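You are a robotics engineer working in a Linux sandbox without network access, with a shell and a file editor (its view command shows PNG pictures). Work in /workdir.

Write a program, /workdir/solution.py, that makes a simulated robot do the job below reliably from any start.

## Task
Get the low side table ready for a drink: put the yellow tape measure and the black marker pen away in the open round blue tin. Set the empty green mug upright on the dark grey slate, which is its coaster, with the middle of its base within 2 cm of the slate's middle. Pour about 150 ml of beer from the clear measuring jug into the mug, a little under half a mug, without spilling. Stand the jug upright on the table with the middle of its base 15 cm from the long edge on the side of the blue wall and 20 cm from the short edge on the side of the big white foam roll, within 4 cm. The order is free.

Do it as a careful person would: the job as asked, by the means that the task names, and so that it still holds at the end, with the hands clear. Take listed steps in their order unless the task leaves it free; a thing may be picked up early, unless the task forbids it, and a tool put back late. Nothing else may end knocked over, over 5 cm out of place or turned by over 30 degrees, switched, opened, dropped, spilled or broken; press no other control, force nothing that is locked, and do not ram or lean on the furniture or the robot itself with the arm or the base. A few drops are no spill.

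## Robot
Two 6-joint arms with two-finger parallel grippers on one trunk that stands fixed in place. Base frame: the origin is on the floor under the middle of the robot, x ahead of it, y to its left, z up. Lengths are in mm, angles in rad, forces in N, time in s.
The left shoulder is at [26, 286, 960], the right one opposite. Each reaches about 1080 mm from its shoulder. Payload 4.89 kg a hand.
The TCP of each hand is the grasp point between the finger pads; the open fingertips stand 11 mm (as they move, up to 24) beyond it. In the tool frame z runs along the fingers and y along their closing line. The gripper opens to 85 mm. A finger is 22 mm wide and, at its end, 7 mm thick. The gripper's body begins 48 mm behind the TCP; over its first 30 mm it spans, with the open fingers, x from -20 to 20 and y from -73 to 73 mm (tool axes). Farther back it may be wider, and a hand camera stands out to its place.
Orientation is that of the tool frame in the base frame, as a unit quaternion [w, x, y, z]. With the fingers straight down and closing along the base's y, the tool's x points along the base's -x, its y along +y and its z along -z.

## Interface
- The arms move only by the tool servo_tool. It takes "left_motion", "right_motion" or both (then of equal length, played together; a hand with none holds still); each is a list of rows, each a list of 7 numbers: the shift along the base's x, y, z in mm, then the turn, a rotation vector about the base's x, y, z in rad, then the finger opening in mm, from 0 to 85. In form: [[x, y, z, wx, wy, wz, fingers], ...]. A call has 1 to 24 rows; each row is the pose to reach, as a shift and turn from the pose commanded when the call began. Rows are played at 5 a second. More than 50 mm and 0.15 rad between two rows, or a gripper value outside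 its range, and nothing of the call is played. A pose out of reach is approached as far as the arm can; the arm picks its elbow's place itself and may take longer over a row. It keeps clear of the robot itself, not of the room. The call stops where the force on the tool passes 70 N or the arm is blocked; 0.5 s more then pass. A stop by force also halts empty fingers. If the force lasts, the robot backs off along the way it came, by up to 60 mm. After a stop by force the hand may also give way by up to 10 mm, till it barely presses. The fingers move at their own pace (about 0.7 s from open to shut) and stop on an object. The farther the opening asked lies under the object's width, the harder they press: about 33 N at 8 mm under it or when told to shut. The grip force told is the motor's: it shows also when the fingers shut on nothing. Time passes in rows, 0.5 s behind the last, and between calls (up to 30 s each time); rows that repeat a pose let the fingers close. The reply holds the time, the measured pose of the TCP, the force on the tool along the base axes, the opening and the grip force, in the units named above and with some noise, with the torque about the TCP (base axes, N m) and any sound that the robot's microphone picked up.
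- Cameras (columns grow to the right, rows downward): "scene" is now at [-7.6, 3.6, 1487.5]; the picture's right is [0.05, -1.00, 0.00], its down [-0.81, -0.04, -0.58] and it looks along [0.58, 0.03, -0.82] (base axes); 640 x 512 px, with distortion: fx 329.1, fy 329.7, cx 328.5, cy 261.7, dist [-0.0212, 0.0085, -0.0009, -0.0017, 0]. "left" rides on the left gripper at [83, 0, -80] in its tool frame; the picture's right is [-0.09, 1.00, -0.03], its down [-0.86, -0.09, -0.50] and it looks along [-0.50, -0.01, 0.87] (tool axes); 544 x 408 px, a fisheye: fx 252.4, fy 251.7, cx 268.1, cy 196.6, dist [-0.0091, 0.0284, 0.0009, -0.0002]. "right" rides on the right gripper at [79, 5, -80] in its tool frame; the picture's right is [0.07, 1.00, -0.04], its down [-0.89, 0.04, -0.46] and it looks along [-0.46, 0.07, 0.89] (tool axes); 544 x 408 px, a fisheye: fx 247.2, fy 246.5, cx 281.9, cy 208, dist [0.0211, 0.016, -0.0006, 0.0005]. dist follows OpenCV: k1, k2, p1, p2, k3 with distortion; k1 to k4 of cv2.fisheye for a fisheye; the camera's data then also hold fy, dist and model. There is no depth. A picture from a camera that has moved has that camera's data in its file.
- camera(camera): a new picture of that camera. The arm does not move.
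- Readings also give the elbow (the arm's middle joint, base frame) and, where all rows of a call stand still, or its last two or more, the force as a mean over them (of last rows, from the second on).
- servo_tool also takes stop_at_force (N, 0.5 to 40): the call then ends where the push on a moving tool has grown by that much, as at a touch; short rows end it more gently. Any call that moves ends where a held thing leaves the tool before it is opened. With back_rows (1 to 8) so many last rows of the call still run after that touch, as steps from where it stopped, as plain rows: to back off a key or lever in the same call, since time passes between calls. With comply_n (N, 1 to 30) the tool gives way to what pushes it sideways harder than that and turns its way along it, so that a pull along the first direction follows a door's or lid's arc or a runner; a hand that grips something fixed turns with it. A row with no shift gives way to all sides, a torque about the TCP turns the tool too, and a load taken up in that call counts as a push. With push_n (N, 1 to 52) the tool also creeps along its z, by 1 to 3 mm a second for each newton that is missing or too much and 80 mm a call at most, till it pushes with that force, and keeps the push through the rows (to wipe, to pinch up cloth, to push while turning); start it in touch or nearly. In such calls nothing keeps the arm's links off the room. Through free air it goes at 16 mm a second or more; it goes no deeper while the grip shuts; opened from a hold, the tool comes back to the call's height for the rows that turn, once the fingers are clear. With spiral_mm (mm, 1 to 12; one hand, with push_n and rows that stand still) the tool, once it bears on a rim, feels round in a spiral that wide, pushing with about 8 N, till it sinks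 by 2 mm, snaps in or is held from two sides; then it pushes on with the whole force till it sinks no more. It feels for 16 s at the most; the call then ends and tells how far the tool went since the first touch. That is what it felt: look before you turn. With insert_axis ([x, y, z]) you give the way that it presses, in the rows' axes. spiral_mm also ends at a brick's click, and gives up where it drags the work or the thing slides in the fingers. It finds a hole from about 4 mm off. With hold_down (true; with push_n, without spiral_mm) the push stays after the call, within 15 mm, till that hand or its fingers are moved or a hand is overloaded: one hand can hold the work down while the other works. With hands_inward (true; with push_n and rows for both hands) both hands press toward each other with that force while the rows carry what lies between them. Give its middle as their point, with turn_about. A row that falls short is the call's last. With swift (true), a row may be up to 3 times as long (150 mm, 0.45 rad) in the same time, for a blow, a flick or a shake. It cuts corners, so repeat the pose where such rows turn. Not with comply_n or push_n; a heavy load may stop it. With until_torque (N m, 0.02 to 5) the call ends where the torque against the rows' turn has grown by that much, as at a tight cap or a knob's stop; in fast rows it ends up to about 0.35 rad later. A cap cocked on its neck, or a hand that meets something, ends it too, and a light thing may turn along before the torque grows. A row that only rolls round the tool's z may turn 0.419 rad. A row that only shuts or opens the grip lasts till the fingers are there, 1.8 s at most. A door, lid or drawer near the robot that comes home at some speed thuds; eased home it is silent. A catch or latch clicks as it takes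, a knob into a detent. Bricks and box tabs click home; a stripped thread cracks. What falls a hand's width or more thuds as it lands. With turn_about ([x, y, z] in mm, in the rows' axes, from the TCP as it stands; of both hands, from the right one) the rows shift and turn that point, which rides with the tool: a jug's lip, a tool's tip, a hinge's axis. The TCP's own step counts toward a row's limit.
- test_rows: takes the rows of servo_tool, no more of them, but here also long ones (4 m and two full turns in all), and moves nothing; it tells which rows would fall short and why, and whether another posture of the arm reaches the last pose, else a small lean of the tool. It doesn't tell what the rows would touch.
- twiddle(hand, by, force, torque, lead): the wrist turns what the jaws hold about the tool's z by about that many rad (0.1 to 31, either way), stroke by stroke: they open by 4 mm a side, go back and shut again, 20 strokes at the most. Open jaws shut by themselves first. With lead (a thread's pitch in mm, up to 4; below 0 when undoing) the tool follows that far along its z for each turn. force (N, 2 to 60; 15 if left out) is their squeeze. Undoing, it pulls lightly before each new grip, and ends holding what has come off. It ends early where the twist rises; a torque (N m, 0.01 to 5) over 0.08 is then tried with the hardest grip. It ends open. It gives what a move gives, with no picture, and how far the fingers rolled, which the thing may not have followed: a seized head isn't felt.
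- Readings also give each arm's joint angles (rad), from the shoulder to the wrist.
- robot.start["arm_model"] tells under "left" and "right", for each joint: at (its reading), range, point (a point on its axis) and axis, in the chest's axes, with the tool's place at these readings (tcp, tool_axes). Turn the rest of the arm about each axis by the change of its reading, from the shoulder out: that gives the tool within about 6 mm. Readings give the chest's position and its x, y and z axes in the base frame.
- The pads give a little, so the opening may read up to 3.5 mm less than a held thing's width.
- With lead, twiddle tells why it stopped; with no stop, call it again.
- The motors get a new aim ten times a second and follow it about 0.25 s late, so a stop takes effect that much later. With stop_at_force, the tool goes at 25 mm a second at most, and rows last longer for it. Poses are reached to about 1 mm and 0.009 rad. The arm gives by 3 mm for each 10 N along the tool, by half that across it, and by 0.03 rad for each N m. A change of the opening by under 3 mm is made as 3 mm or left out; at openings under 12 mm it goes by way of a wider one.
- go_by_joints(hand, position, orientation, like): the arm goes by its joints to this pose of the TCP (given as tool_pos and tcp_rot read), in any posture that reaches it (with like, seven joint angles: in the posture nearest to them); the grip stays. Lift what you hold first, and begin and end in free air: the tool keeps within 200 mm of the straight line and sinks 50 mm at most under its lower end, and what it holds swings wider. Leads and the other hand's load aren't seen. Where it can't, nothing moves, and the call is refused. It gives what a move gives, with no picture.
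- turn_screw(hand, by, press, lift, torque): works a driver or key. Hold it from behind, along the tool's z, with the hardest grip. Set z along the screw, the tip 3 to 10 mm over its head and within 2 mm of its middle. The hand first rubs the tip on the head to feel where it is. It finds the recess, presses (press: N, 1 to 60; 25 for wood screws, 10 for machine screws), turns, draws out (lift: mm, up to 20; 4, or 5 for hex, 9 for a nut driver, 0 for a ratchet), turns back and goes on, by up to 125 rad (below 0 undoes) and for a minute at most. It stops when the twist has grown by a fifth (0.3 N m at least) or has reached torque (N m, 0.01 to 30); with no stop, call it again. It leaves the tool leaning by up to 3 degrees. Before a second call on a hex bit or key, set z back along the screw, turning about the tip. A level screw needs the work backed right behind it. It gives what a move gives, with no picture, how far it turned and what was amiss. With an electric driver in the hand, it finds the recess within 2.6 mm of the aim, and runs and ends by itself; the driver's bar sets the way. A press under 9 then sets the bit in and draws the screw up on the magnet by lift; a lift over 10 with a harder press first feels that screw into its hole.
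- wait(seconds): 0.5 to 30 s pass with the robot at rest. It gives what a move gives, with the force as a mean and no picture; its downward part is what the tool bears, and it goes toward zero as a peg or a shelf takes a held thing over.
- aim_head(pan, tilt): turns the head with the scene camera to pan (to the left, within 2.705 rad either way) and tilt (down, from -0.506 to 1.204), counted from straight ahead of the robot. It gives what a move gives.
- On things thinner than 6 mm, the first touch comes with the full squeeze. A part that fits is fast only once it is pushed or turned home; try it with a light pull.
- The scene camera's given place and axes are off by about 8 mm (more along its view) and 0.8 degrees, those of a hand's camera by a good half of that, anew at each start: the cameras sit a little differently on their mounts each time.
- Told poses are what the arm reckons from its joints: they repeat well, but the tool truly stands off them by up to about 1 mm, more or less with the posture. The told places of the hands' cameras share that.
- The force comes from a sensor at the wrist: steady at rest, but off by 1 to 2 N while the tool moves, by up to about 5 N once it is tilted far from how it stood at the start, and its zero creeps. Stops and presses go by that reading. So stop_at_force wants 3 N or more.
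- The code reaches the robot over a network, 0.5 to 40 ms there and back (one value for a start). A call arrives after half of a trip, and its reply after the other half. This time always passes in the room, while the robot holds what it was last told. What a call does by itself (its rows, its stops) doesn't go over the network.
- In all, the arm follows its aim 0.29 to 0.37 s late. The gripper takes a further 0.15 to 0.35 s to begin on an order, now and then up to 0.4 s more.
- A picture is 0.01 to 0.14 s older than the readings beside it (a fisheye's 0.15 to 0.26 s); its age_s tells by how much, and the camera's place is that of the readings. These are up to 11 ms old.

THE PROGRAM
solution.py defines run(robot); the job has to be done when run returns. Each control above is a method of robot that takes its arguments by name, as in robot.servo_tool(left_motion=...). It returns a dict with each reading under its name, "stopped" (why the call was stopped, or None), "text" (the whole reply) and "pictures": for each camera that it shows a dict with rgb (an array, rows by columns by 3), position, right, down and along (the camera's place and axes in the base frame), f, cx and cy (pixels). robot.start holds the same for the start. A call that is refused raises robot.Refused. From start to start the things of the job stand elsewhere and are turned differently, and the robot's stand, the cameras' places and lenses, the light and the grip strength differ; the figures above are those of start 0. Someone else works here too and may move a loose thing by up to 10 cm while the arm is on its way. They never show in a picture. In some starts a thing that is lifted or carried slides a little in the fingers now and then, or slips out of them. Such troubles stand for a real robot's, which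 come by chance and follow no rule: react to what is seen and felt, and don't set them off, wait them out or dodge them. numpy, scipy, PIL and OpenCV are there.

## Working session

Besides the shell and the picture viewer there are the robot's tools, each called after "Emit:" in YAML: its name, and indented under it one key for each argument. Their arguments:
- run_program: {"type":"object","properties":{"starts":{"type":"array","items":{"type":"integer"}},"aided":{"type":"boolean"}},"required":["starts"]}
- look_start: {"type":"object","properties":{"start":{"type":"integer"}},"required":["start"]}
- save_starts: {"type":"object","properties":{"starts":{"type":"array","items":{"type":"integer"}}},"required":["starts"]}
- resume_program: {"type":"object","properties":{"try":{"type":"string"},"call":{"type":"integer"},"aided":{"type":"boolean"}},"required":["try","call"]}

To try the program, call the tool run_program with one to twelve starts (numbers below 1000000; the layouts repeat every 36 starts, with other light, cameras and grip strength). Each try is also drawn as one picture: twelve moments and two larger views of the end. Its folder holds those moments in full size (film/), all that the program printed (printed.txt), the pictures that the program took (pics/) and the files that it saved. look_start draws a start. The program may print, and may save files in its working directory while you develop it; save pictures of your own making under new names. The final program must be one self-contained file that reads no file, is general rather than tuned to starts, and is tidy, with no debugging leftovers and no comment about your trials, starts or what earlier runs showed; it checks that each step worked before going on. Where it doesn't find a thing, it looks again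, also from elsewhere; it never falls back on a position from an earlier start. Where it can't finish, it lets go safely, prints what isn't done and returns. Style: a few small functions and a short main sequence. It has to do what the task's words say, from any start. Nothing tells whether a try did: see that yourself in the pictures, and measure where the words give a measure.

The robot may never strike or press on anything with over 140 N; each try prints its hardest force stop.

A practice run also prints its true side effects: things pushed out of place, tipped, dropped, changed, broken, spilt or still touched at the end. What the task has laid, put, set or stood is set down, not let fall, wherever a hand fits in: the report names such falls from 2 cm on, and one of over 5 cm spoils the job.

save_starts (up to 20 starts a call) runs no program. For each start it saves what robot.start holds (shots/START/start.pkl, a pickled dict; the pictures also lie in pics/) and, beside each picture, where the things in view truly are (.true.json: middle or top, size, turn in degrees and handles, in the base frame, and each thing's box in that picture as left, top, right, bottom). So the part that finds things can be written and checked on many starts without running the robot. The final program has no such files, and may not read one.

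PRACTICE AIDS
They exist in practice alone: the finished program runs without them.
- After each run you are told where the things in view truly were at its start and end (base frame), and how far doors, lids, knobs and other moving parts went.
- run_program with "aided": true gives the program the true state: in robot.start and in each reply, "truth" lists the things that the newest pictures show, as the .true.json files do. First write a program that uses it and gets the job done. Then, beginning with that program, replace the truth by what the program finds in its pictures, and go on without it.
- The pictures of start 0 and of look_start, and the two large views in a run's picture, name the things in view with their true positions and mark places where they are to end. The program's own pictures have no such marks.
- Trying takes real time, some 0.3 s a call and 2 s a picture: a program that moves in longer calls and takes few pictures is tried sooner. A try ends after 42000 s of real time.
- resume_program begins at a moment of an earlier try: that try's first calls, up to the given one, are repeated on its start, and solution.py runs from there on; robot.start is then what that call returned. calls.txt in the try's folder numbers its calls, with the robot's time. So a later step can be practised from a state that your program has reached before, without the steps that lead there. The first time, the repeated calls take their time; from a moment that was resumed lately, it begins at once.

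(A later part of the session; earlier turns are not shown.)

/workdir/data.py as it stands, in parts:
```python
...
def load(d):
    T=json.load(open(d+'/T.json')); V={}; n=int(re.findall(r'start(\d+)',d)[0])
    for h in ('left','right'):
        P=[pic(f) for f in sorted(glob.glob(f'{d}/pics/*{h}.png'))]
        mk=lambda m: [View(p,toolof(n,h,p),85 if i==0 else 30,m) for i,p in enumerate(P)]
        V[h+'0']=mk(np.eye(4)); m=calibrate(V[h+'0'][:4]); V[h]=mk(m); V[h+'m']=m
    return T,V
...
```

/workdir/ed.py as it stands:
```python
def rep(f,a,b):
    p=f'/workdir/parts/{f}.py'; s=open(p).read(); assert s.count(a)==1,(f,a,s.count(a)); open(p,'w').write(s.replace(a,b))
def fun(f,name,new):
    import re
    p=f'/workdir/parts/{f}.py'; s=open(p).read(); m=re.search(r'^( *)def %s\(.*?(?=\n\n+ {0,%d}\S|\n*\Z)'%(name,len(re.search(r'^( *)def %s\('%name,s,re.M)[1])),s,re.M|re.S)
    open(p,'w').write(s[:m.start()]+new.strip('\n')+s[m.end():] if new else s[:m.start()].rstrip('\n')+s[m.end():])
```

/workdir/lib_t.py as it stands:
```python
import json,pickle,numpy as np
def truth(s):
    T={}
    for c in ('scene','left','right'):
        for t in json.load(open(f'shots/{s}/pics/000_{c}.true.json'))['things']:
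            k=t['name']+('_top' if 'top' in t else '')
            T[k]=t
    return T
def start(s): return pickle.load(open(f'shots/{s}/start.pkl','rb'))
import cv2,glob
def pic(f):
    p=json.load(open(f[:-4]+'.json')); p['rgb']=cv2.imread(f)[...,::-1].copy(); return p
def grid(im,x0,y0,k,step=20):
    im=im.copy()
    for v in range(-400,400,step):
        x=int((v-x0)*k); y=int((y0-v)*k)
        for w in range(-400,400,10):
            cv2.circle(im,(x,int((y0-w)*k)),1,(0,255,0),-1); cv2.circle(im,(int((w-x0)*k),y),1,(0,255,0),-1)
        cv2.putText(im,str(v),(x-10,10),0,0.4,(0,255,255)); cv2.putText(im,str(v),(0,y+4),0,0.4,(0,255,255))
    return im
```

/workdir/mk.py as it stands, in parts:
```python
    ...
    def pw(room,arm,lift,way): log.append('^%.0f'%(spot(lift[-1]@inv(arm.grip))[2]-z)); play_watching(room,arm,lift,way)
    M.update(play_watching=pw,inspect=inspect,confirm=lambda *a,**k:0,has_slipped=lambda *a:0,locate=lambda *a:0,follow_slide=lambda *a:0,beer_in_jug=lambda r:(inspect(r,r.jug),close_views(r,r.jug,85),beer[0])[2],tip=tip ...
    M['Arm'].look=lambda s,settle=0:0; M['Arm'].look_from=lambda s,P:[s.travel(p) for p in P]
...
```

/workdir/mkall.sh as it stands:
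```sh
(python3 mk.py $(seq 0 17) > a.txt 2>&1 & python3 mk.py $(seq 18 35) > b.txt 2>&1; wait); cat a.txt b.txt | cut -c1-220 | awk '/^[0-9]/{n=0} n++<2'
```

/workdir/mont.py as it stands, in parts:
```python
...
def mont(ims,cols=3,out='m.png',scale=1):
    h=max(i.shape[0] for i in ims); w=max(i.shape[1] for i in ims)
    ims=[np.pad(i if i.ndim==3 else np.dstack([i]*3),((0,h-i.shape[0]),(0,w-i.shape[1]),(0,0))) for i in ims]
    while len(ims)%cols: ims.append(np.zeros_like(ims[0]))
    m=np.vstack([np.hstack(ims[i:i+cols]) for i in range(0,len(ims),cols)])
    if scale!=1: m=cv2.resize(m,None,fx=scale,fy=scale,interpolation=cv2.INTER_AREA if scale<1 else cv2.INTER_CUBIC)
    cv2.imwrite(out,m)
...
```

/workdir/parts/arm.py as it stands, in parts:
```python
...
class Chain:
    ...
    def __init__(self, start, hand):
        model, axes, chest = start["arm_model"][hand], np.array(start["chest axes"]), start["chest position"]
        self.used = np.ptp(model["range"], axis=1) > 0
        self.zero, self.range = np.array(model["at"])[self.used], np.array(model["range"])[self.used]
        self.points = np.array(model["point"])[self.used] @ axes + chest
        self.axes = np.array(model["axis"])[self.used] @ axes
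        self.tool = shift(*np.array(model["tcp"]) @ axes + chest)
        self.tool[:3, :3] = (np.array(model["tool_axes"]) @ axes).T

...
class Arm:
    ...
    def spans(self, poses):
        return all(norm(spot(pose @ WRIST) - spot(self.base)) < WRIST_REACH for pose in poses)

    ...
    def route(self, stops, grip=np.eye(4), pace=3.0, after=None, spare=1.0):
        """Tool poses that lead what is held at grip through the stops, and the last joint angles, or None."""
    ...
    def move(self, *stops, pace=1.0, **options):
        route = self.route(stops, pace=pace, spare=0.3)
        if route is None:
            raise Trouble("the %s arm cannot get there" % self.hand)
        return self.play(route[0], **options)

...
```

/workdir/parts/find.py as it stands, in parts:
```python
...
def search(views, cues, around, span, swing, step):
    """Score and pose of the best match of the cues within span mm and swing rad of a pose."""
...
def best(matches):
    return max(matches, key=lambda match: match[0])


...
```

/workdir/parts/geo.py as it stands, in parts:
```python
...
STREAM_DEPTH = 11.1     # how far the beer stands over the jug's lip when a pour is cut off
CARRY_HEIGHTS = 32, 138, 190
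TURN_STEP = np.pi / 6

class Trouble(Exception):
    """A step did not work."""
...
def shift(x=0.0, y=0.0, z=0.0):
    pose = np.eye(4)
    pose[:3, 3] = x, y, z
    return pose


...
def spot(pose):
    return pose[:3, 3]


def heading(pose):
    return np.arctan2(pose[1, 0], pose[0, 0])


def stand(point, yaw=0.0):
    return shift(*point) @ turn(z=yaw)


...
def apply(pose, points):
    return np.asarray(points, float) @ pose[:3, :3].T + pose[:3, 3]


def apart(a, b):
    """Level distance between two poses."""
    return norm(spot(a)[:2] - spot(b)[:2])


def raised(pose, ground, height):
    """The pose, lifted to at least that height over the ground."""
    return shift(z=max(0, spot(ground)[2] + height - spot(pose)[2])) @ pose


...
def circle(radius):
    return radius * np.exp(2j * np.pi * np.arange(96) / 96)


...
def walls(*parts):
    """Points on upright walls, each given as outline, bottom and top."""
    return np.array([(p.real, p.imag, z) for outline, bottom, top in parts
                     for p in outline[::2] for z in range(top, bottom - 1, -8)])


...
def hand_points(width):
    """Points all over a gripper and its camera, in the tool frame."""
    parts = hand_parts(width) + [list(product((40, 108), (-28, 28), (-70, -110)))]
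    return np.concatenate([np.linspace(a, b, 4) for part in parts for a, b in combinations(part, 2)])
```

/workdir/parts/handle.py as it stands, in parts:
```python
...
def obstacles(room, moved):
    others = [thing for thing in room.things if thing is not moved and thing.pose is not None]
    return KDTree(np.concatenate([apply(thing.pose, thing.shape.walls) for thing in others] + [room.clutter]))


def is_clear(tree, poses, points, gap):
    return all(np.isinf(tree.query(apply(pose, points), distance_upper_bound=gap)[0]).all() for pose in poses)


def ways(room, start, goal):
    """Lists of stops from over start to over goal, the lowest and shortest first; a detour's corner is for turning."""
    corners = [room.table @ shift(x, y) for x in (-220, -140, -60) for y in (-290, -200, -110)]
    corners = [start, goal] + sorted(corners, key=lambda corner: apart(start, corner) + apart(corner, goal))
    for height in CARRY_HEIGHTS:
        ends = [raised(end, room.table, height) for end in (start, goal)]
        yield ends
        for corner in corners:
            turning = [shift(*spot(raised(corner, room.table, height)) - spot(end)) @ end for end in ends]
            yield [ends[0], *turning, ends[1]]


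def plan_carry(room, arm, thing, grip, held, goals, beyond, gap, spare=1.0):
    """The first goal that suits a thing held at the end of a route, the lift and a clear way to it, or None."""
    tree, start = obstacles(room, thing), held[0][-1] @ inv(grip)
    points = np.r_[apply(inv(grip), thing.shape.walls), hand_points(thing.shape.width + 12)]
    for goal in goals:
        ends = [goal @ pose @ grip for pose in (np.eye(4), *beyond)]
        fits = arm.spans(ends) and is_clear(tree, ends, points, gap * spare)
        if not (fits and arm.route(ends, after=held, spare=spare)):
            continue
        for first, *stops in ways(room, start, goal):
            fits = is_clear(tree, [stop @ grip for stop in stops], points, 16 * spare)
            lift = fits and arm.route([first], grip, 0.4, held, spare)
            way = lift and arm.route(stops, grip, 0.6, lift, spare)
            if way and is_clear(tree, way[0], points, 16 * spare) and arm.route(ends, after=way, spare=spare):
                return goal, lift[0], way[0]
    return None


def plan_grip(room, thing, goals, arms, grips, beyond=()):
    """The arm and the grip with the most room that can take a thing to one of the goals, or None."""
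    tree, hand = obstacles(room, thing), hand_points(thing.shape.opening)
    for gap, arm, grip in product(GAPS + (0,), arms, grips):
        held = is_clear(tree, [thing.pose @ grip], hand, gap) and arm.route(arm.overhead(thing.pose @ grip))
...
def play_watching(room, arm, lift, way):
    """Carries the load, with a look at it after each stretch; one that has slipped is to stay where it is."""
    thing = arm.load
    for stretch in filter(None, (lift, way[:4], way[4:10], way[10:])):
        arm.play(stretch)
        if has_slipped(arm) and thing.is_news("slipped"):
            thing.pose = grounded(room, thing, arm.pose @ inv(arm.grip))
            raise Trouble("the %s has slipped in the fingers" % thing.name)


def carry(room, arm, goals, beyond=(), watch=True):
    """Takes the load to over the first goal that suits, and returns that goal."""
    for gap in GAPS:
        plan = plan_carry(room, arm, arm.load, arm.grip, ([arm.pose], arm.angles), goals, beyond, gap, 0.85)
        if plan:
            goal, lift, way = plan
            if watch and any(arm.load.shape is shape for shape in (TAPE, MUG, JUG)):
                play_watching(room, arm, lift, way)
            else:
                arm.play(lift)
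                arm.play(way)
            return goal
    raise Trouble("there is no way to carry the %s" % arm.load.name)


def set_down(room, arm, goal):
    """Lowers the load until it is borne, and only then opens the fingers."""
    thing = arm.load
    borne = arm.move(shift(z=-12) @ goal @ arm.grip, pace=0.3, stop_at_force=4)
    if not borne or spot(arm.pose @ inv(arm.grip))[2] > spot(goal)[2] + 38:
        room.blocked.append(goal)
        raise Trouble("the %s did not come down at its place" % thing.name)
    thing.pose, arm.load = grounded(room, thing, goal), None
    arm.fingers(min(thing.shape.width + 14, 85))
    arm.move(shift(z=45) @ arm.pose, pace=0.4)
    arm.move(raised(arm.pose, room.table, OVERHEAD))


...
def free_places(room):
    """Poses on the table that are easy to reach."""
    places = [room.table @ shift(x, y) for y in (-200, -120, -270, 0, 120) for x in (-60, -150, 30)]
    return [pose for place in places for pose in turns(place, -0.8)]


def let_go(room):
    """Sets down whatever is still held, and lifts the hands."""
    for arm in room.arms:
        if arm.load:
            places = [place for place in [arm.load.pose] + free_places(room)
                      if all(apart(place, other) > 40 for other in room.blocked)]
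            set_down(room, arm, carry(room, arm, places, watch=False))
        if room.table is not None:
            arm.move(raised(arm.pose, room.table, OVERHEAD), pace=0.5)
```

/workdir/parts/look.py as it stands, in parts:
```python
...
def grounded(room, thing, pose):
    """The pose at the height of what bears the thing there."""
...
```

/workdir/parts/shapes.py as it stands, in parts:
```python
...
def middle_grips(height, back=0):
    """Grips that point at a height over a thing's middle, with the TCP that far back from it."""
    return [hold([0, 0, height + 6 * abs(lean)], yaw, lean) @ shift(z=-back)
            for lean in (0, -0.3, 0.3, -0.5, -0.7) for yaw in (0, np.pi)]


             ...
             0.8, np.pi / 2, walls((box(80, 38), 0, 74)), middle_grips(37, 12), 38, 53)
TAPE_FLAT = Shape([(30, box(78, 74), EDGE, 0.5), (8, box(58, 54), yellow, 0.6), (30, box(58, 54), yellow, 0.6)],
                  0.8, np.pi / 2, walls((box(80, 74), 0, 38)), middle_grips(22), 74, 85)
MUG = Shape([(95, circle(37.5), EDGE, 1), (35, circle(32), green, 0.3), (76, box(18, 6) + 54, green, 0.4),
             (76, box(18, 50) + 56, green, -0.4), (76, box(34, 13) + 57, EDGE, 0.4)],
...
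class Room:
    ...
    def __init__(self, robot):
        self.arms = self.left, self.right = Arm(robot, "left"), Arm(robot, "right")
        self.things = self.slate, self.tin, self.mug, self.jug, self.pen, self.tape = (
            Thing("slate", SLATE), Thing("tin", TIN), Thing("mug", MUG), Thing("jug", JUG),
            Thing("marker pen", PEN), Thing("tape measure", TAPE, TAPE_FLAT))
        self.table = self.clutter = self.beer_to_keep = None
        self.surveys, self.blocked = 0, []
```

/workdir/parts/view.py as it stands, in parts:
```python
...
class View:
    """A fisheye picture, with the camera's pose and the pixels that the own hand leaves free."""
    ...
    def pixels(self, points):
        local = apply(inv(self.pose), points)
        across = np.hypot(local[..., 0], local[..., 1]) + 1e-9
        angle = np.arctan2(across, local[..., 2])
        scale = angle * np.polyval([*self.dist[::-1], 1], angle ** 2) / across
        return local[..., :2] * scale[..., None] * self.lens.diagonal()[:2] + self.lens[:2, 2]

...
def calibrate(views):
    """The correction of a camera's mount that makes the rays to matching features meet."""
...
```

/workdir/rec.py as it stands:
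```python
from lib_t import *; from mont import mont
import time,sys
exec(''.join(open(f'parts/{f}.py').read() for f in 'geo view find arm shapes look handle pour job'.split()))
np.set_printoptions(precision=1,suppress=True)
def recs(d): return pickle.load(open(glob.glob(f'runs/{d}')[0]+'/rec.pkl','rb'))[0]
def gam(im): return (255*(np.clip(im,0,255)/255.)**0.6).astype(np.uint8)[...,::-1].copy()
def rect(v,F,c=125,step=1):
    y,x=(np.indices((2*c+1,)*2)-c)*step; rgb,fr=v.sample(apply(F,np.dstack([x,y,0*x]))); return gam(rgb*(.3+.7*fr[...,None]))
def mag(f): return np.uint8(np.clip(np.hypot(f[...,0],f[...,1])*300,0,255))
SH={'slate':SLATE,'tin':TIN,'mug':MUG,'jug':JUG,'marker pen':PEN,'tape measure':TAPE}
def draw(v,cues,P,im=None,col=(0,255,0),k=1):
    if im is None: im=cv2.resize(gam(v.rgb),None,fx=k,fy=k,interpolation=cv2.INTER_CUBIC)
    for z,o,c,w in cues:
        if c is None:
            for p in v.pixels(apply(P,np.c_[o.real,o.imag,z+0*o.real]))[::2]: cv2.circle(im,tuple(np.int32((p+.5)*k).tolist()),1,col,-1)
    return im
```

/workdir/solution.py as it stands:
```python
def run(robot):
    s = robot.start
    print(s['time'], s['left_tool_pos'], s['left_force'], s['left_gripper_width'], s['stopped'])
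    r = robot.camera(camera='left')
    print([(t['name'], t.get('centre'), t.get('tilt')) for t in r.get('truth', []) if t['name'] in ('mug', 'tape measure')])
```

Emit:
resume_program:
  try: "022_start1083"
  call: 201
  aided: true

```text
start 1083: the program ran to its end; ended at 370 s after 1 calls; force stops 0; side effects: sale mug tipped; tape measure is still touched; picture: runs/024_start1083/film.png
truly, at the start (base frame, mm): tape measure middle [574.0, 185.0, 485.0], turned -21.0 degrees; biscuit tin middle [822.0, 176.0, 490.0], turned 2.0 degrees; marker pen middle [593.0, -107.0, 456.0], turned 2.0 degrees; mug middle [611.0, -235.0, 495.0], turned 2.0 degrees; slate top [563.0, 62.0, 457.0], turned -20.0 degrees; measuring jug middle [801.0, -141.0, 520.0], turned -87.0 degrees; low side table top [754.0, 104.0, 448.0], turned 2.0 degrees; marker cap middle [597.0, -155.0, 457.0], turned 2.0 degrees; tape measure lock middle [533.0, 201.0, 488.0], slid to 0.1 (shut 0.0, open 8.0); packing foam roll middle [596.0, -563.0, 435.0], turned 2.0 degrees; lot sticker middle [981.0, -212.0, 448.0], turned 2.0 degrees; plastic strip coil middle [647.0, 370.0, 485.0], turned 17.0 degrees; spray head middle [826.0, -612.0, 400.0], turned -162.0 degrees; orange torch middle [499.0, 360.0, 468.0], turned 91.0 degrees; dark cabinet left door middle [764.0, 646.0, 835.0], turned to 0.0 degrees (shut 0.0, open 100.0); kitchen spray trigger middle [860.0, -601.0, 473.0], turned to -0.0 degrees (shut 0.0, open 19.0)
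truly, at the end (base frame, mm): tape measure middle [615.0, -168.0, 580.0], turned -46.0 degrees; biscuit tin middle [822.0, 176.0, 490.0], turned 2.0 degrees; marker pen middle [839.0, 185.0, 460.0], turned 8.0 degrees; mug middle [388.0, 171.0, 38.0], turned -91.0 degrees; slate top [563.0, 62.0, 457.0], turned -20.0 degrees; measuring jug middle [801.0, -141.0, 520.0], turned -87.0 degrees; low side table top [754.0, 104.0, 448.0], turned 2.0 degrees; tape measure lock middle [584.0, -136.0, 583.0], slid to 0.2 (shut 0.0, open 8.0); measuring tape middle [605.0, -158.0, 549.0], slid to -0.0 (shut 0.0, open 204.0); slate middle [563.0, 62.0, 452.0], turned -20.0 degrees; lot sticker middle [981.0, -212.0, 448.0], turned 2.0 degrees; packing foam roll middle [596.0, -563.0, 435.0], turned 2.0 degrees; tool case lid middle [729.0, -138.0, 220.0], turned to -0.0 degrees (shut 0.0, open 105.0)
truly, parts that move: tape measure lock slides from 0 (shut) to 8 (open) mm: 0.1 at the start, 0.1 to 0.2 on the way, 0.2 at the end; dark cabinet left door turns from 0 (shut) to 100 (open) degrees: 0 at the start, 0 to 0 on the way, 0 at the end; kitchen spray trigger turns from 0 (shut) to 19 (open) degrees: -0 at the start, -0 to -0 on the way, -0 at the end; measuring tape slides from 0 (shut) to 204 (open) mm: -0 at the start, -0 to -0 on the way, -0 at the end; tool case lid turns from 0 (shut) to 105 (open) degrees: -0 at the start, -0 to -0 on the way, -0 at the end
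370.1 [612.4, -165.6, 634.6] [-0.1, -0.2, -3.4] 38.1 None
[('tape measure', [615.0, -168.0, 580.0], 0), ('mug', [388.0, 171.0, 38.0], 89)]
```

```bash
cd /workdir && cp sol_022.py solution.py && export OMP_NUM_THREADS=1 OPENBLAS_NUM_THREADS=1 && bash mkall.sh > old.txt; python3 -c "
from ed import *
rep('job','(set_mug_on_slate, put_pen_away, put_tape_away)','(put_pen_away, put_tape_away, set_mug_on_slate)')"; bash mkall.sh > new.txt; cut -d' ' -f1,6- old.txt; echo; cut -d' ' -f1,6- new.txt
```

```text
0 mug:r0 ^32 mar:l0 tap:l17 ^138 jug:r4 ^32 h-25 ^33 
 ml of beer are poured
1 mug:r0 ^32 mar:l0 tap:l0 ^138 jug:r4 ^32 h-75 ^33 
 ml of beer are poured
2 mug:r0 ^32 mar:l0 tap:r17 ^138 jug:r4 ^32 h-25 ^33 
 ml of beer are poured
3 mug:r0 ^32 mar:l0 tap:l0 ^138 jug:r4 ^32 h-15 ^33 
 ml of beer are poured
4 mug:r0 ^32 mar:l0 tap:l17 ^138 jug:r4 ^32 h-25 ^33 
 ml of beer are poured
5 mug:r0 ^32 mar:l0 tap:l0 ^138 jug:r4 ^32 h-25 ^33 
 ml of beer are poured
6 mug:r0 ^32 mar:l0 tap:l0 ^138 jug:r4 ^32 h-15 ^33 
 ml of beer are poured
7 mug:r0 ^32 mar:l0 tap:l0 ^138 jug:r4 ^32 h-15 ^33 
 ml of beer are poured
8 mug:r0 ^32 mar:l17 tap:l0 ^138 jug:r15 ^32 jug:r4 ^32 h-15 ^33 
 ml of beer are poured
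9 mug:r0 ^32 mar:l0 tap:l0 ^138 jug:r4 ^32 h-25 ^33 
 ml of beer are poured
10 mug:r0 ^32 mar:l17 tap:l0 ^138 jug:r4 ^32 jug:r4 ^32 h-15 ^33 
 ml of beer are poured
11 mug:r0 ^32 mar:l0 tap:l0 ^138 jug:r4 ^32 h-15 ^33 
 ml of beer are poured
12 mug:r0 ^32 mar:l0 tap:l0 ^138 jug:r4 ^32 h-75 ^33 
 ml of beer are poured
13 mug:r0 ^32 mar:l0 tap:l17 ^138 jug:r4 ^32 h-75 ^33 
 ml of beer are poured
14 mug:r0 ^32 mar:l0 tap:l0 ^138 jug:r4 ^32 h-25 ^33 
 ml of beer are poured
15 mug:r0 ^32 mar:l0 tap:l0 ^138 jug:r4 ^32 h-15 ^33 
 ml of beer are poured
16 mug:r0 ^32 mar:l0 tap:l0 ^138 jug:r4 ^32 h-15 ^33 
 ml of beer are poured
17 mug:r0 ^32 mar:l0 tap:l17 ^138 jug:r4 ^32 h-75 ^33 
 ml of beer are poured
18 mug:r0 ^32 mar:l0 tap:l17 ^138 jug:r4 ^32 jug:r4 ^32 h-15 ^33 
 ml of beer are poured
19 mug:r0 ^32 mar:l0 tap:l17 ^138 jug:r4 ^32 h-15 ^33 
 ml of beer are poured
20 mug:r0 ^32 mar:l0 tap:l0 ^138 jug:r4 ^32 h-15 ^33 
 ml of beer are poured
21 mug:r0 ^32 mar:l0 tap:l0 ^138 jug:r4 ^32 h-25 ^33 
 ml of beer are poured
22 mug:r0 ^32 mar:l0 tap:l17 ^138 jug:r4 ^32 h-25 ^33 
 ml of beer are poured
23 mug:r0 ^32 mar:l0 tap:l17 ^138 jug:r4 ^32 h-15 ^33 
 ml of beer are poured
24 mug:r0 ^32 mar:l0 tap:l17 ^138 jug:r4 ^32 h-25 ^33 
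 ml of beer are poured
25 mug:r0 ^32 mar:l0 tap:l0 ^138 jug:r4 ^32 h-15 ^33 
 ml of beer are poured
26 mug:r0 ^32 mar:l0 tap:l17 ^138 jug:r4 ^32 h-25 ^33 
 ml of beer are poured
27 mug:r0 ^32 mar:l0 tap:l0 ^138 jug:r4 ^32 h-25 ^33 
 ml of beer are poured
28 mug:r0 ^32 mar:l0 tap:l0 ^138 jug:r4 ^32 h-15 ^33 
 ml of beer are poured
29 mug:r0 ^32 mar:l0 tap:l17 ^138 jug:r4 ^32 h-15 ^33 
 ml of beer are poured
30 mug:r0 ^32 mar:l0 tap:l0 ^138 jug:r4 ^32 jug:r4 ^32 h-15 ^33 
 ml of beer are poured
31 mug:r0 ^32 mar:l0 tap:l17 ^138 jug:r4 ^32 h-25 ^33 
 ml of beer are poured
32 mug:r0 ^32 mar:l0 tap:l0 ^138 jug:r4 ^32 h-25 ^33 
 ml of beer are poured
33 mug:r0 ^32 mar:r17 tap:r17 ^138 jug:r4 ^32 h-15 ^33 
 ml of beer are poured
34 mug:l0 ^32 mar:l0 tap:l0 ^138 jug:r4 ^32 jug:r4 ^32 h-25 ^33 
 ml of beer are poured
35 mug:r0 ^32 mar:l0 tap:l0 ^138 jug:r4 ^32 h-15 ^33 
 ml of beer are poured

0 mar:l0 tap:l17 ^138 mug:r0 ^32 jug:r4 ^32 h-25 ^33 
 ml of beer are poured
1 mar:l0 tap:l0 ^138 mug:r0 ^32 jug:r4 ^32 h-75 ^33 
 ml of beer are poured
2 mar:l0 tap:r17 ^138 mug:r0 ^32 jug:r4 ^32 h-25 ^33 
 ml of beer are poured
3 mar:l0 tap:l0 ^138 mug:r0 ^32 jug:r4 ^32 h-15 ^33 
 ml of beer are poured
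4 mar:l0 tap:l17 ^138 mug:r0 ^32 jug:r4 ^32 h-25 ^33 
 ml of beer are poured
5 mar:l0 tap:l0 ^138 mug:r0 ^32 jug:r4 ^32 h-25 ^33 
 ml of beer are poured
6 mar:l0 tap:l0 ^138 mug:r0 ^32 jug:r4 ^32 h-15 ^33 
 ml of beer are poured
7 mar:l17 tap:l0 ^138 mug:r0 ^32 jug:r4 ^32 h-15 ^33 
 ml of beer are poured
8 mar:l17 tap:l0 ^138 mug:r0 ^32 jug:r15 ^32 jug:r4 ^32 h-15 ^33 
 ml of beer are poured
9 mar:l0 tap:l0 ^138 mug:r0 ^32 jug:r4 ^32 h-25 ^33 
 ml of beer are poured
10 mar:l17 tap:l0 ^138 mug:r0 ^32 jug:r4 ^32 jug:r4 ^32 h-15 ^33 
 ml of beer are poured
11 mar:l0 tap:l0 ^138 mug:r0 ^32 jug:r4 ^32 h-15 ^33 
 ml of beer are poured
12 mar:l0 tap:l0 ^138 mug:r0 ^32 jug:r4 ^32 h-75 ^33 
 ml of beer are poured
13 mar:l0 tap:l17 ^138 mug:r0 ^32 jug:r4 ^32 h-75 ^33 
 ml of beer are poured
14 mar:l0 tap:l0 ^138 mug:r0 ^32 jug:r4 ^32 h-25 ^33 
 ml of beer are poured
15 mar:l0 tap:l0 ^138 mug:r0 ^32 jug:r4 ^32 h-15 ^33 
 ml of beer are poured
16 mar:l0 tap:l0 ^138 mug:r0 ^32 jug:r4 ^32 h-15 ^33 
 ml of beer are poured
17 mar:l0 tap:l17 ^138 mug:r0 ^32 jug:r4 ^32 h-75 ^33 
 ml of beer are poured
18 mar:l0 tap:l17 ^138 mug:r0 ^32 jug:r4 ^32 jug:r4 ^32 h-15 ^33 
 ml of beer are poured
19 mar:l0 tap:l17 ^138 mug:r0 ^32 jug:r4 ^32 h-15 ^33 
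 ml of beer are poured
20 mar:l0 tap:l0 ^138 mug:r0 ^32 jug:r4 ^32 h-15 ^33 
 ml of beer are poured
21 mar:l0 tap:l0 ^138 mug:r0 ^32 jug:r4 ^32 h-25 ^33 
 ml of beer are poured
22 mar:l0 tap:l17 ^138 mug:r0 ^32 jug:r4 ^32 h-25 ^33 
 ml of beer are poured
23 mar:l0 tap:l17 ^138 mug:r0 ^32 jug:r4 ^32 h-15 ^33 
 ml of beer are poured
24 mar:l0 tap:l17 ^138 mug:r0 ^32 jug:r4 ^32 h-25 ^33 
 ml of beer are poured
25 mar:l0 tap:l0 ^138 mug:r0 ^32 jug:r4 ^32 h-15 ^33 
 ml of beer are poured
26 mar:l0 tap:l17 ^138 mug:r0 ^32 jug:r4 ^32 h-25 ^33 
 ml of beer are poured
27 mar:l0 tap:l0 ^138 mug:r0 ^32 jug:r4 ^32 h-25 ^33 
 ml of beer are poured
28 mar:l0 tap:l0 ^138 mug:r0 ^32 jug:r4 ^32 h-15 ^33 
 ml of beer are poured
29 mar:l0 tap:l17 ^138 mug:r0 ^32 jug:r4 ^32 h-15 ^33 
 ml of beer are poured
30 mar:l0 tap:l0 ^138 mug:r0 ^32 jug:r4 ^32 jug:r4 ^32 h-15 ^33 
 ml of beer are poured
31 mar:l0 tap:l17 ^138 mug:r0 ^32 jug:r4 ^32 h-25 ^33 
 ml of beer are poured
32 mar:l0 tap:l0 ^138 mug:r0 ^32 jug:r4 ^32 h-25 ^33 
 ml of beer are poured
33 mar:r17 tap:r17 ^138 mug:r0 ^32 jug:r4 ^32 h-15 ^33 
 ml of beer are poured
34 mar:l17 tap:l0 ^138 mug:l0 ^32 jug:r4 ^32 jug:r4 ^32 h-25 ^33 
 ml of beer are poured
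35 mar:l0 tap:l0 ^138 mug:r0 ^32 jug:r4 ^32 h-15 ^33 
 ml of beer are poured
```

```bash
cd /workdir && python3 - <<'E'
from rec import *
import json
ims=[]
for f in sorted(glob.glob('/workdir/runs/022_start1083/pics/*_right.json'))[10:]:
    j=json.load(open(f))
    if j['position'][2]<700 and j['position'][1]>50: 
        print(f[-14:],j['position'],j['along']); im=gam(cv2.imread(f[:-4]+'png')[...,::-1]); cv2.putText(im,f[-14:-11],(5,20),0,.7,(0,255,255),2); ims.append(im)
mont(ims,2)
E
```

```text
692_right.json [498.0, 115.1, 657.9] [0.2625, 0.3584, -0.8959]
731_right.json [497.7, 115.7, 656.8] [0.2705, 0.3637, -0.8913]
```

View /workdir/m.png

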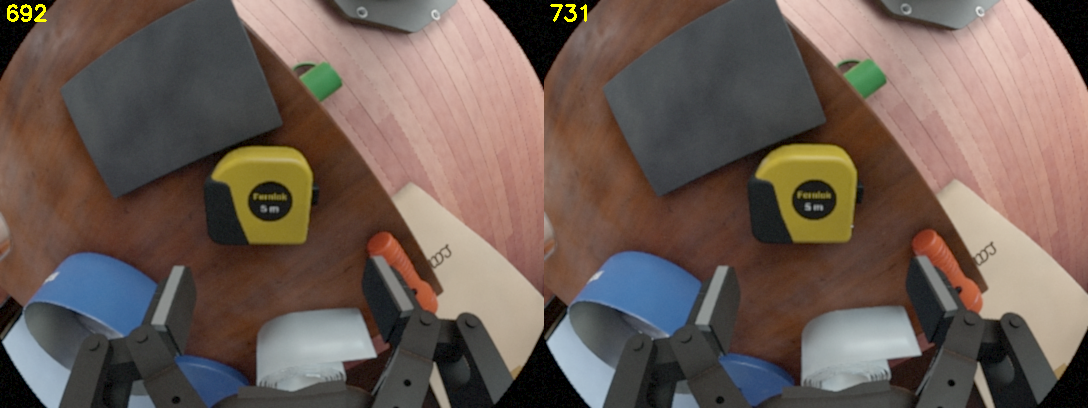

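```bash
cd /workdir && cat >> rec.py <<'E'
import json
def pv(f,mount=np.eye(4)):
    """View from a saved picture (tool pose guessed from the camera pose)."""
    j=json.load(open(f[:-4]+'.json')); j['rgb']=cv2.imread(f)[...,::-1]
    C=shift(*j['position']); C[:3,:3]=np.array([j['right'],j['down'],j['along']]).T
    T=shift(81,0,-80); T[:3,:3]=np.array([[0,1,0],[-.88,0,-.475],[-.475,0,.88]]).T
    return View(j,C@inv(T),85,mount)
def pics(d,hand): return sorted(glob.glob(f'runs/{d}/pics/*_{hand}.png'),key=lambda f:int(f.split('/')[-1].split('_')[0]))
def pmount(d,hand): return calibrate([pv(f) for f in pics(d,hand) if not f.split('/')[-1].startswith('000')][:7])
E
python3 - <<'E'
from rec import *
d='022_start1083'; m=pmount(d,'left'); mr=pmount(d,'right')
F=stand([555,176,448+38],rad(-42))
ims=[rect(pv(f'runs/{d}/pics/{n}_left.png',m),F,160,.4) for n in (243,246)]+[rect(pv(f'runs/{d}/pics/692_right.png',mr),F,160,.4)]
for im in ims:
    cv2.rectangle(im,(160-100,160-92),(160+100,160+92),(0,255,0),1); cv2.circle(im,(160,160),2,(0,0,255),-1)
for n in (206,212):
    v=pv(f'runs/{d}/pics/{n}_left.png',m); c=v.pixels(np.array([574,185,485.])).astype(int); ims.append(cv2.resize(gam(v.rgb)[c[1]-53:c[1]+54,c[0]-53:c[0]+54],None,fx=3,fy=3,interpolation=cv2.INTER_CUBIC))
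mont(ims,5)
import os
for p in sorted(glob.glob('runs/0*/rec.pkl')):
    try: R=pickle.load(open(p,'rb'))[0]
    except Exception: continue
    L=[i for i,r in enumerate(R) if r[0]=='locate' and r[1]=='tape measure' and len(r[2])==3]
    if len(L)>3: print(p,L)
E
```

```text
runs/017_start12/rec.pkl [22, 26, 33, 131]
runs/017_start137/rec.pkl [22, 26, 30, 34, 38]
runs/017_start402/rec.pkl [22, 26, 31, 63]
runs/020_start734/rec.pkl [22, 26, 30, 34, 38, 42, 64, 68]
runs/020_start739/rec.pkl [22, 27, 32, 52]
runs/021_start720/rec.pkl [29, 38, 72, 73, 87]
runs/021_start734/rec.pkl [26, 35, 71, 72]
runs/021_start739/rec.pkl [26, 35, 62, 63]
runs/021_start741/rec.pkl [26, 35, 60, 61]
runs/021_start743/rec.pkl [26, 35, 62, 63]
runs/021_start744/rec.pkl [26, 35, 61, 62, 76]
runs/021_start745/rec.pkl [26, 35, 62, 63]
runs/021_start746/rec.pkl [26, 35, 62, 63]
runs/021_start747/rec.pkl [26, 34, 60, 61]
runs/021_start751/rec.pkl [26, 35, 62, 63]
runs/021_start752/rec.pkl [26, 35, 62, 63]
```

View /workdir/m.png

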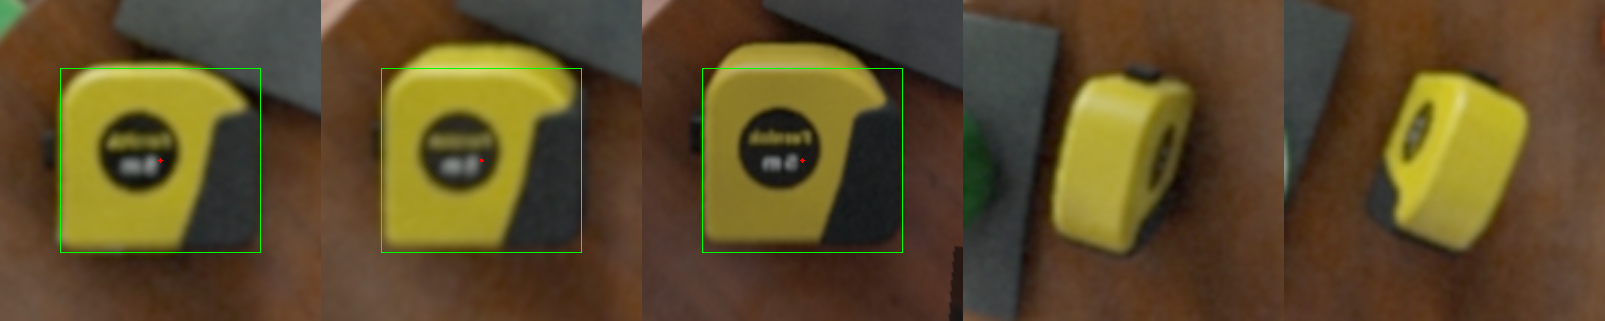

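```bash
cd /workdir && cat > e4.py <<'E'
from ed import *
rep('shapes','''TAPE_FLAT = Shape([(30, box(78, 74), EDGE, 0.5), (8, box(58, 54), yellow, 0.6), (30, box(58, 54), yellow, 0.6)],
                  0.8, np.pi / 2, walls((box(80, 74), 0, 38)), middle_grips(22), 74, 85)
''','''FLAT_TAPES = [Shape([(36, box(80, 72), EDGE, 0.6), (38, circle(16) + label, EDGE, 0.3),
                     (38, circle(23) + label, yellow, 0.7), (38, box(14, 34) + rubber, grey, 0.3)],
                    1.0, np.pi, walls((box(84, 72), 0, 38)), middle_grips(24), 72, 85)
              for label, rubber in ((-9 - 4j, 29 + 11j), (-9 + 4j, 29 - 11j))]
''')
rep('shapes','TAPE, TAPE_FLAT','TAPE, *FLAT_TAPES')
rep('geo','CARRY_HEIGHTS = 32, 138, 190\n','SLIDE = 32              # how much lower than it was gripped a load may come to hang\nCARRY_HEIGHTS = 32, 138, 155, 195\n')
rep('handle','''        ends = [raised(end, room.table, height) for end in (start, goal)]
''','''        height = max(height, spot(start)[2] - spot(room.table)[2])
        ends = [raised(end, room.table, height) for end in (start, goal)]
''')
rep('handle','"""Lists of stops from over start to over goal, the lowest and shortest first; a detour\'s corner is for turning."""','"""Level ways from over start to over goal, the lowest and shortest first; a detour\'s corner is for turning."""')
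fun('handle','plan_carry','''
def plan_carry(room, arm, thing, grip, held, goals, beyond, gap, spare=1.0):
    """The first goal that suits a thing held at the end of a route, the lift and a clear way to it, or None."""
    tree, start = obstacles(room, thing), held[0][-1] @ inv(grip)
    points = np.r_[apply(inv(grip), thing.shape.walls), hand_points(thing.shape.width + 12)]

    def passes(poses):
        sunk = [raised(shift(z=-SLIDE) @ pose, room.table, CARRY_HEIGHTS[0]) @ grip for pose in poses]
        return is_clear(tree, sunk, points, 16 * spare)

    for goal in goals:
        ends = [goal @ pose @ grip for pose in (np.eye(4), *beyond)]
        fits = arm.spans(ends) and is_clear(tree, ends, points, gap * spare)
        if not (fits and arm.route(ends, after=held, spare=spare)):
            continue
        for first, *stops in ways(room, start, goal):
            lift = passes(stops) and arm.route([first], grip, 0.4, held, spare)
            way = lift and arm.route(stops, grip, 0.6, lift, spare)
            if way and passes(way[0] @ inv(grip)) and arm.route(ends, after=way, spare=spare):
                return goal, lift[0], way[0]
    return None
''')
rep('handle','''> spot(goal)[2] + 38:
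        room.blocked.append(goal)
''','''> spot(goal)[2] + SLIDE + 24:
        room.blocked.append(goal)
        arm.move(shift(z=50) @ arm.pose, pace=0.4)
''')
fun('handle','let_go','''
def let_go(room):
    """Sets down whatever is still held, right below the hand if there is room, and lifts the hands."""
    for arm in room.arms:
        if arm.load:
            below = grounded(room, arm.load, arm.pose @ inv(arm.grip))
            places = [place for place in [below, arm.load.pose] + free_places(room)
                      if all(apart(place, other) > 40 for other in room.blocked)]
            set_down(room, arm, carry(room, arm, places, gaps=GAPS[-1:], watch=False))
        if room.table is not None:
            arm.move(raised(arm.pose, room.table, OVERHEAD), pace=0.5)
''')
rep('handle','def carry(room, arm, goals, beyond=(), watch=True):','def carry(room, arm, goals, beyond=(), gaps=GAPS, watch=True):')
rep('handle','''    for gap in GAPS:
        plan = plan_carry''','''    for gap in gaps:
        plan = plan_carry''')
E
python3 e4.py; cat > t4.py <<'E'
from rec import *
class Rm: pass
def loc(V,around):
    out=[]
    for sh in (TAPE,*FLAT_TAPES):
        _,p=search(V,sh.cues,around,130,sh.swing,3); s,p=search(V,sh.cues,p,8,sh.swing,1); out.append((s,p,sh))
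    s,p,sh=best(out); print(['%.2f'%o[0] for o in out],spot(p),'%.1f'%np.degrees(heading(p)))
    v=V[1]; im=draw(v,sh.cues,p,k=2); c=(2*v.pixels(spot(p)+[0,0,30])).astype(int); return np.pad(im,((100,100),(100,100),(0,0)))[c[1]:c[1]+200,c[0]:c[0]+200]
ims=[]
d='022_start1083'; m=pmount(d,'left'); ims.append(loc([pv(f'runs/{d}/pics/{n}_left.png',m) for n in (243,246,249)],shift(574,185,448)))
d='022_start1098'; m=pmount(d,'left'); P=pics(d,'left'); V=[pv(f,m) for f in P]
for i in range(5,len(V)-2):
    if abs(apart(V[i].pose,V[i+1].pose)-120)<3 and abs(apart(V[i].pose,V[i+2].pose)-240)<4 and spot(V[i].pose)[2]<446+385: print(P[i],end=' '); ims.append(loc(V[i:i+3],shift(*spot(V[i+1].pose)[:2]+[45,0],446)))
for d,L in (('020_start734',[22,26,30,64]),('017_start137',[26,30,38]),('017_start12',[26,33]),('017_start402',[26,31]),('020_start739',[27,32]),('021_start741',[26,35])):
    R=recs(d)
    for i in L: print(d,i,end=' '); ims.append(loc([View(*a) for a in R[i][2]],R[i][3]))
mont(ims,8)
E
python3 t4.py
```

```text
['1.19', '1.50', '1.39'] [555.1 175.4 448. ] -39.3
runs/022_start1098/pics/181_left.png ['0.58', '0.53', '0.55'] [664.8 109.6 446. ] -108.0
runs/022_start1098/pics/191_left.png ['0.27', '0.42', '0.42'] [879.5  15.4 446. ] 93.1
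runs/022_start1098/pics/203_left.png ['0.25', '0.43', '0.42'] [872.7   6.  446. ] 76.6
runs/022_start1098/pics/212_left.png ['0.57', '0.53', '0.54'] [667.4 111.1 446. ] 77.8
runs/022_start1098/pics/222_left.png ['1.35', '0.98', '0.99'] [649.6 122.1 446. ] -19.9
runs/022_start1098/pics/244_left.png ['0.15', '0.41', '0.42'] [880.    9.6 446. ] 93.1
runs/022_start1098/pics/253_left.png ['0.44', '0.43', '0.44'] [872.8  19.8 446. ] 97.2
runs/022_start1098/pics/263_left.png ['1.34', '1.00', '1.01'] [643.9 123.6 446. ] -15.0
runs/022_start1098/pics/298_left.png ['1.31', '1.13', '1.10'] [877.2  37.9 446. ] -82.5
runs/022_start1098/pics/307_left.png ['1.31', '1.09', '1.06'] [875.6  37.8 446. ] -82.5
runs/022_start1098/pics/311_left.png ['1.22', '1.07', '1.06'] [877.5  39.1 446. ] -82.5
runs/022_start1098/pics/319_left.png ['0.27', '0.54', '0.54'] [567.8 -32.3 446. ] -170.6
runs/022_start1098/pics/523_left.png ['1.31', '1.01', '1.02'] [871.7  37.3 446. ] -82.5
runs/022_start1098/pics/532_left.png ['1.31', '1.13', '1.11'] [877.   38.3 446. ] -82.5
runs/022_start1098/pics/541_left.png ['1.30', '1.10', '1.06'] [875.   38.1 446. ] -79.9
runs/022_start1098/pics/553_left.png ['1.31', '1.10', '1.07'] [875.8  36.8 446. ] -82.5
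runs/022_start1098/pics/562_left.png ['1.31', '1.12', '1.10'] [877.2  37.8 446. ] -82.5
runs/022_start1098/pics/571_left.png ['1.32', '1.00', '1.02'] [871.5  37.1 446. ] -82.5
runs/022_start1098/pics/582_left.png ['0.27', '0.50', '0.49'] [566.2 -29.4 446. ] 111.9
020_start734 22 ['1.25', '0.92', '0.92'] [536.4  77.2 440. ] 3.9
020_start734 26 ['1.33', '0.99', '0.97'] [556.7  98.4 440. ] -11.1
020_start734 30 ['1.32', '0.96', '0.97'] [556.7  98.4 440. ] -11.1
020_start734 64 ['1.32', '0.96', '0.95'] [556.7  98.4 440. ] -11.1
017_start137 26 ['1.23', '0.91', '0.89'] [641.3 240.1 443. ] 14.8
017_start137 30 ['1.23', '0.91', '0.90'] [661.3 226.9 443. ] 19.7
017_start137 38 ['0.20', '0.49', '0.50'] [591.1  93.7 443. ] 80.0
017_start12 26 ['0.33', '0.45', '0.48'] [548.3  86.4 435.5] 55.0
017_start12 33 ['1.09', '1.38', '1.30'] [834.8 125.8 440.5] 81.4
017_start402 26 ['1.37', '0.91', '0.91'] [533.3 208.8 447.5] 87.3
017_start402 31 ['1.38', '1.07', '1.08'] [799.6 160.2 451. ] 87.3
020_start739 27 ['1.42', '1.01', '1.01'] [459.  146.7 447.5] -60.1
020_start739 32 ['1.11', '1.48', '1.39'] [843.  105.7 451. ] -60.1
021_start741 26 ['1.33', '0.87', '0.89'] [561.8 114.1 443. ] -31.0
021_start741 35 ['1.29', '0.94', '0.96'] [784.2  16.4 446.5] -61.0
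```

View /workdir/m.png

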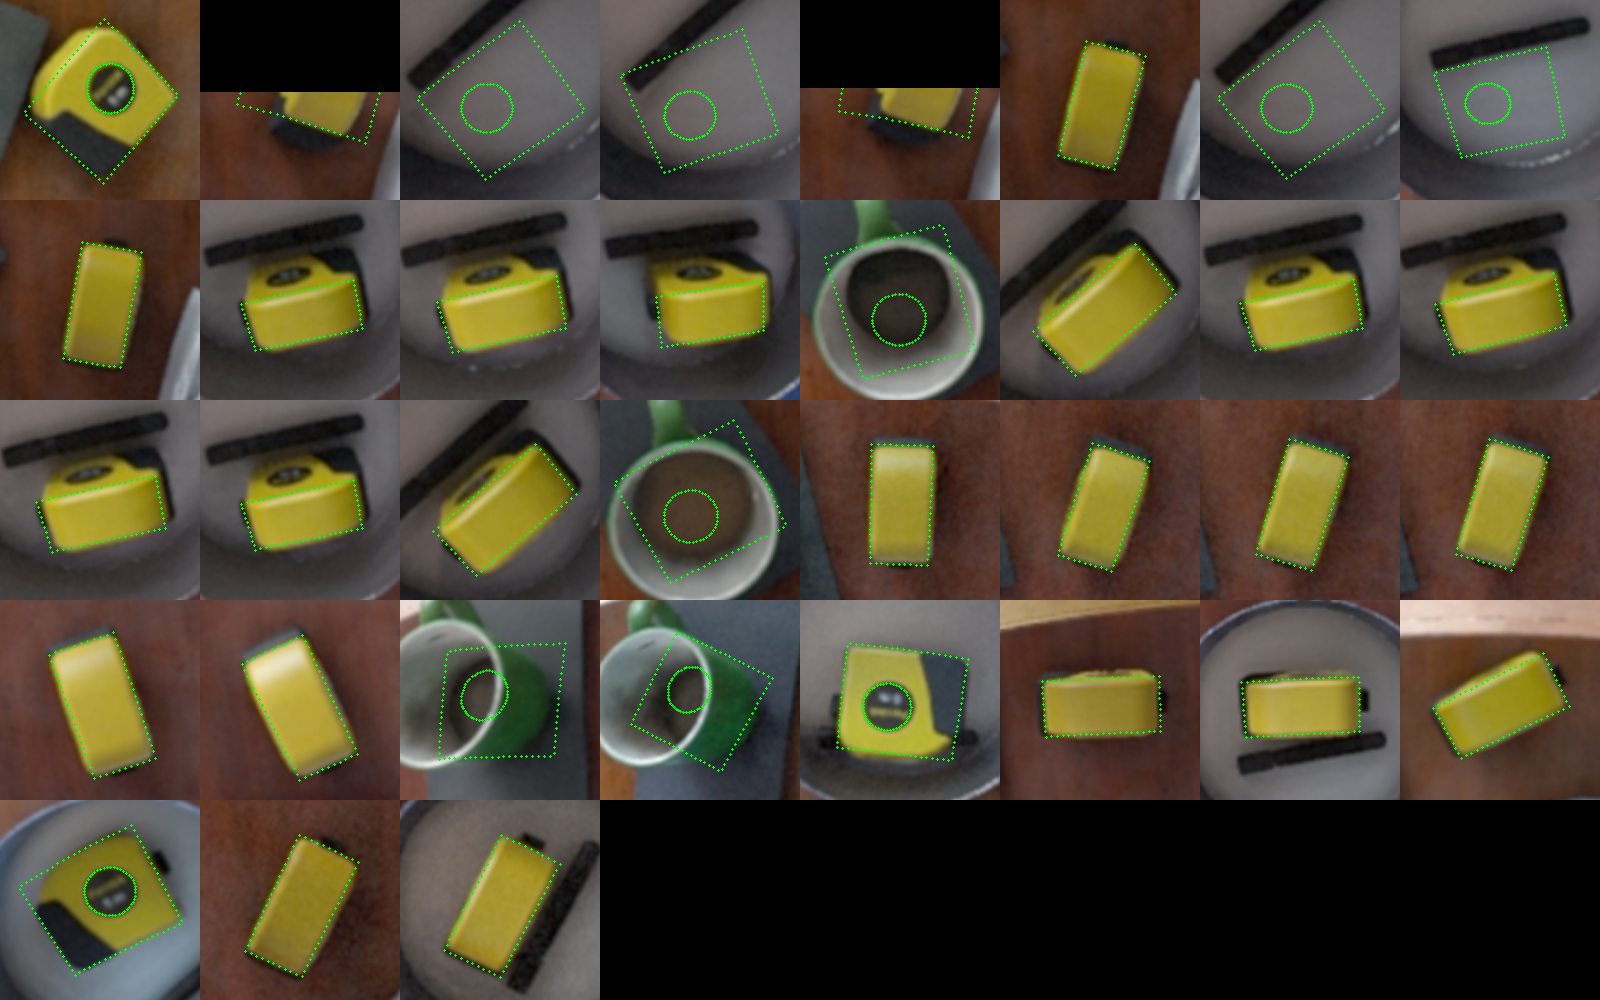

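```bash
cd /workdir && export OMP_NUM_THREADS=1 OPENBLAS_NUM_THREADS=1 && python3 - <<'E'
from ed import *
rep('shapes','1.0, np.pi, walls((box(84','0.8, np.pi, walls((box(84')
rep('handle','''            thing.pose = grounded(room, thing, arm.pose @ inv(arm.grip))
            raise Trouble("the %s has slipped''','''            raise Trouble("the %s has slipped''')
E
sed -n '/^def play_watching/,/^def carry/p' parts/handle.py; sed -i "s/a\[0\]=='done:' or/a[0][:5] in ('done:','about') or/" mk.py
cat > t5.py <<'E'
from rec import *
from multiprocessing import Pool
cv2.setNumThreads(1)
def job(d):
    R=recs(d); V=[View(*a) for a in R[0][2]]; out=d
    for sh in (PEN,TAPE,*FLAT_TAPES):
        t=time.process_time(); _,p=search(V,sh.cues,R[0][7],370,sh.swing,3); s,p=search(V,sh.cues,p,8,sh.swing,1); out+=' %.2f(%.0fs)'%(s,time.process_time()-t)
    return out
if __name__=='__main__':
    with Pool(2) as p:
        for o in p.imap(job,[d.split('/')[1] for d in sorted(glob.glob('runs/02[01]_*'))]): print(o,flush=True)
E
python3 t5.py
```

```text
def play_watching(room, arm, lift, way):
    """Carries the load, with a look at it after each stretch; one that has slipped is to stay where it is."""
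    thing = arm.load
    for stretch in filter(None, (lift, way[:4], way[4:10], way[10:])):
        arm.play(stretch)
        if has_slipped(arm) and thing.is_news("slipped"):
            raise Trouble("the %s has slipped in the fingers" % thing.name)


def carry(room, arm, goals, beyond=(), gaps=GAPS, watch=True):
020_start720 0.98(2s) 1.31(1s) 1.03(3s) 1.03(3s)
020_start725 1.03(2s) 1.30(1s) 0.85(3s) 0.84(3s)
020_start727 0.99(2s) 1.20(1s) 1.04(3s) 0.99(3s)
020_start729 1.03(2s) 1.30(1s) 0.87(3s) 0.87(3s)
020_start731 0.96(2s) 1.12(1s) 0.74(3s) 0.73(3s)
020_start734 1.06(2s) 1.22(1s) 0.91(3s) 0.93(3s)
020_start736 0.98(2s) 1.36(1s) 0.90(3s) 0.93(3s)
020_start737 1.01(2s) 1.30(1s) 0.89(3s) 0.85(3s)
020_start739 1.04(2s) 1.15(1s) 0.82(3s) 0.80(3s)
021_start720 0.96(2s) 1.27(1s) 1.02(3s) 1.01(3s)
021_start734 1.02(2s) 1.21(1s) 0.92(3s) 0.93(3s)
021_start739 1.04(2s) 1.15(1s) 0.82(3s) 0.79(3s)
021_start741 1.00(2s) 1.29(1s) 0.82(3s) 0.86(3s)
021_start743 0.97(2s) 1.27(1s) 0.94(3s) 0.94(3s)
021_start744 1.05(2s) 1.35(1s) 0.92(3s) 0.87(3s)
021_start745 0.99(2s) 1.21(1s) 0.84(3s) 0.82(3s)
021_start746 1.00(2s) 1.33(1s) 0.94(3s) 0.95(3s)
021_start747 1.00(2s) 1.37(1s) 0.90(3s) 0.95(3s)
021_start751 1.03(2s) 1.05(1s) 0.81(3s) 0.81(3s)
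021_start752 1.04(2s) 1.22(1s) 0.76(3s) 0.71(3s)
```

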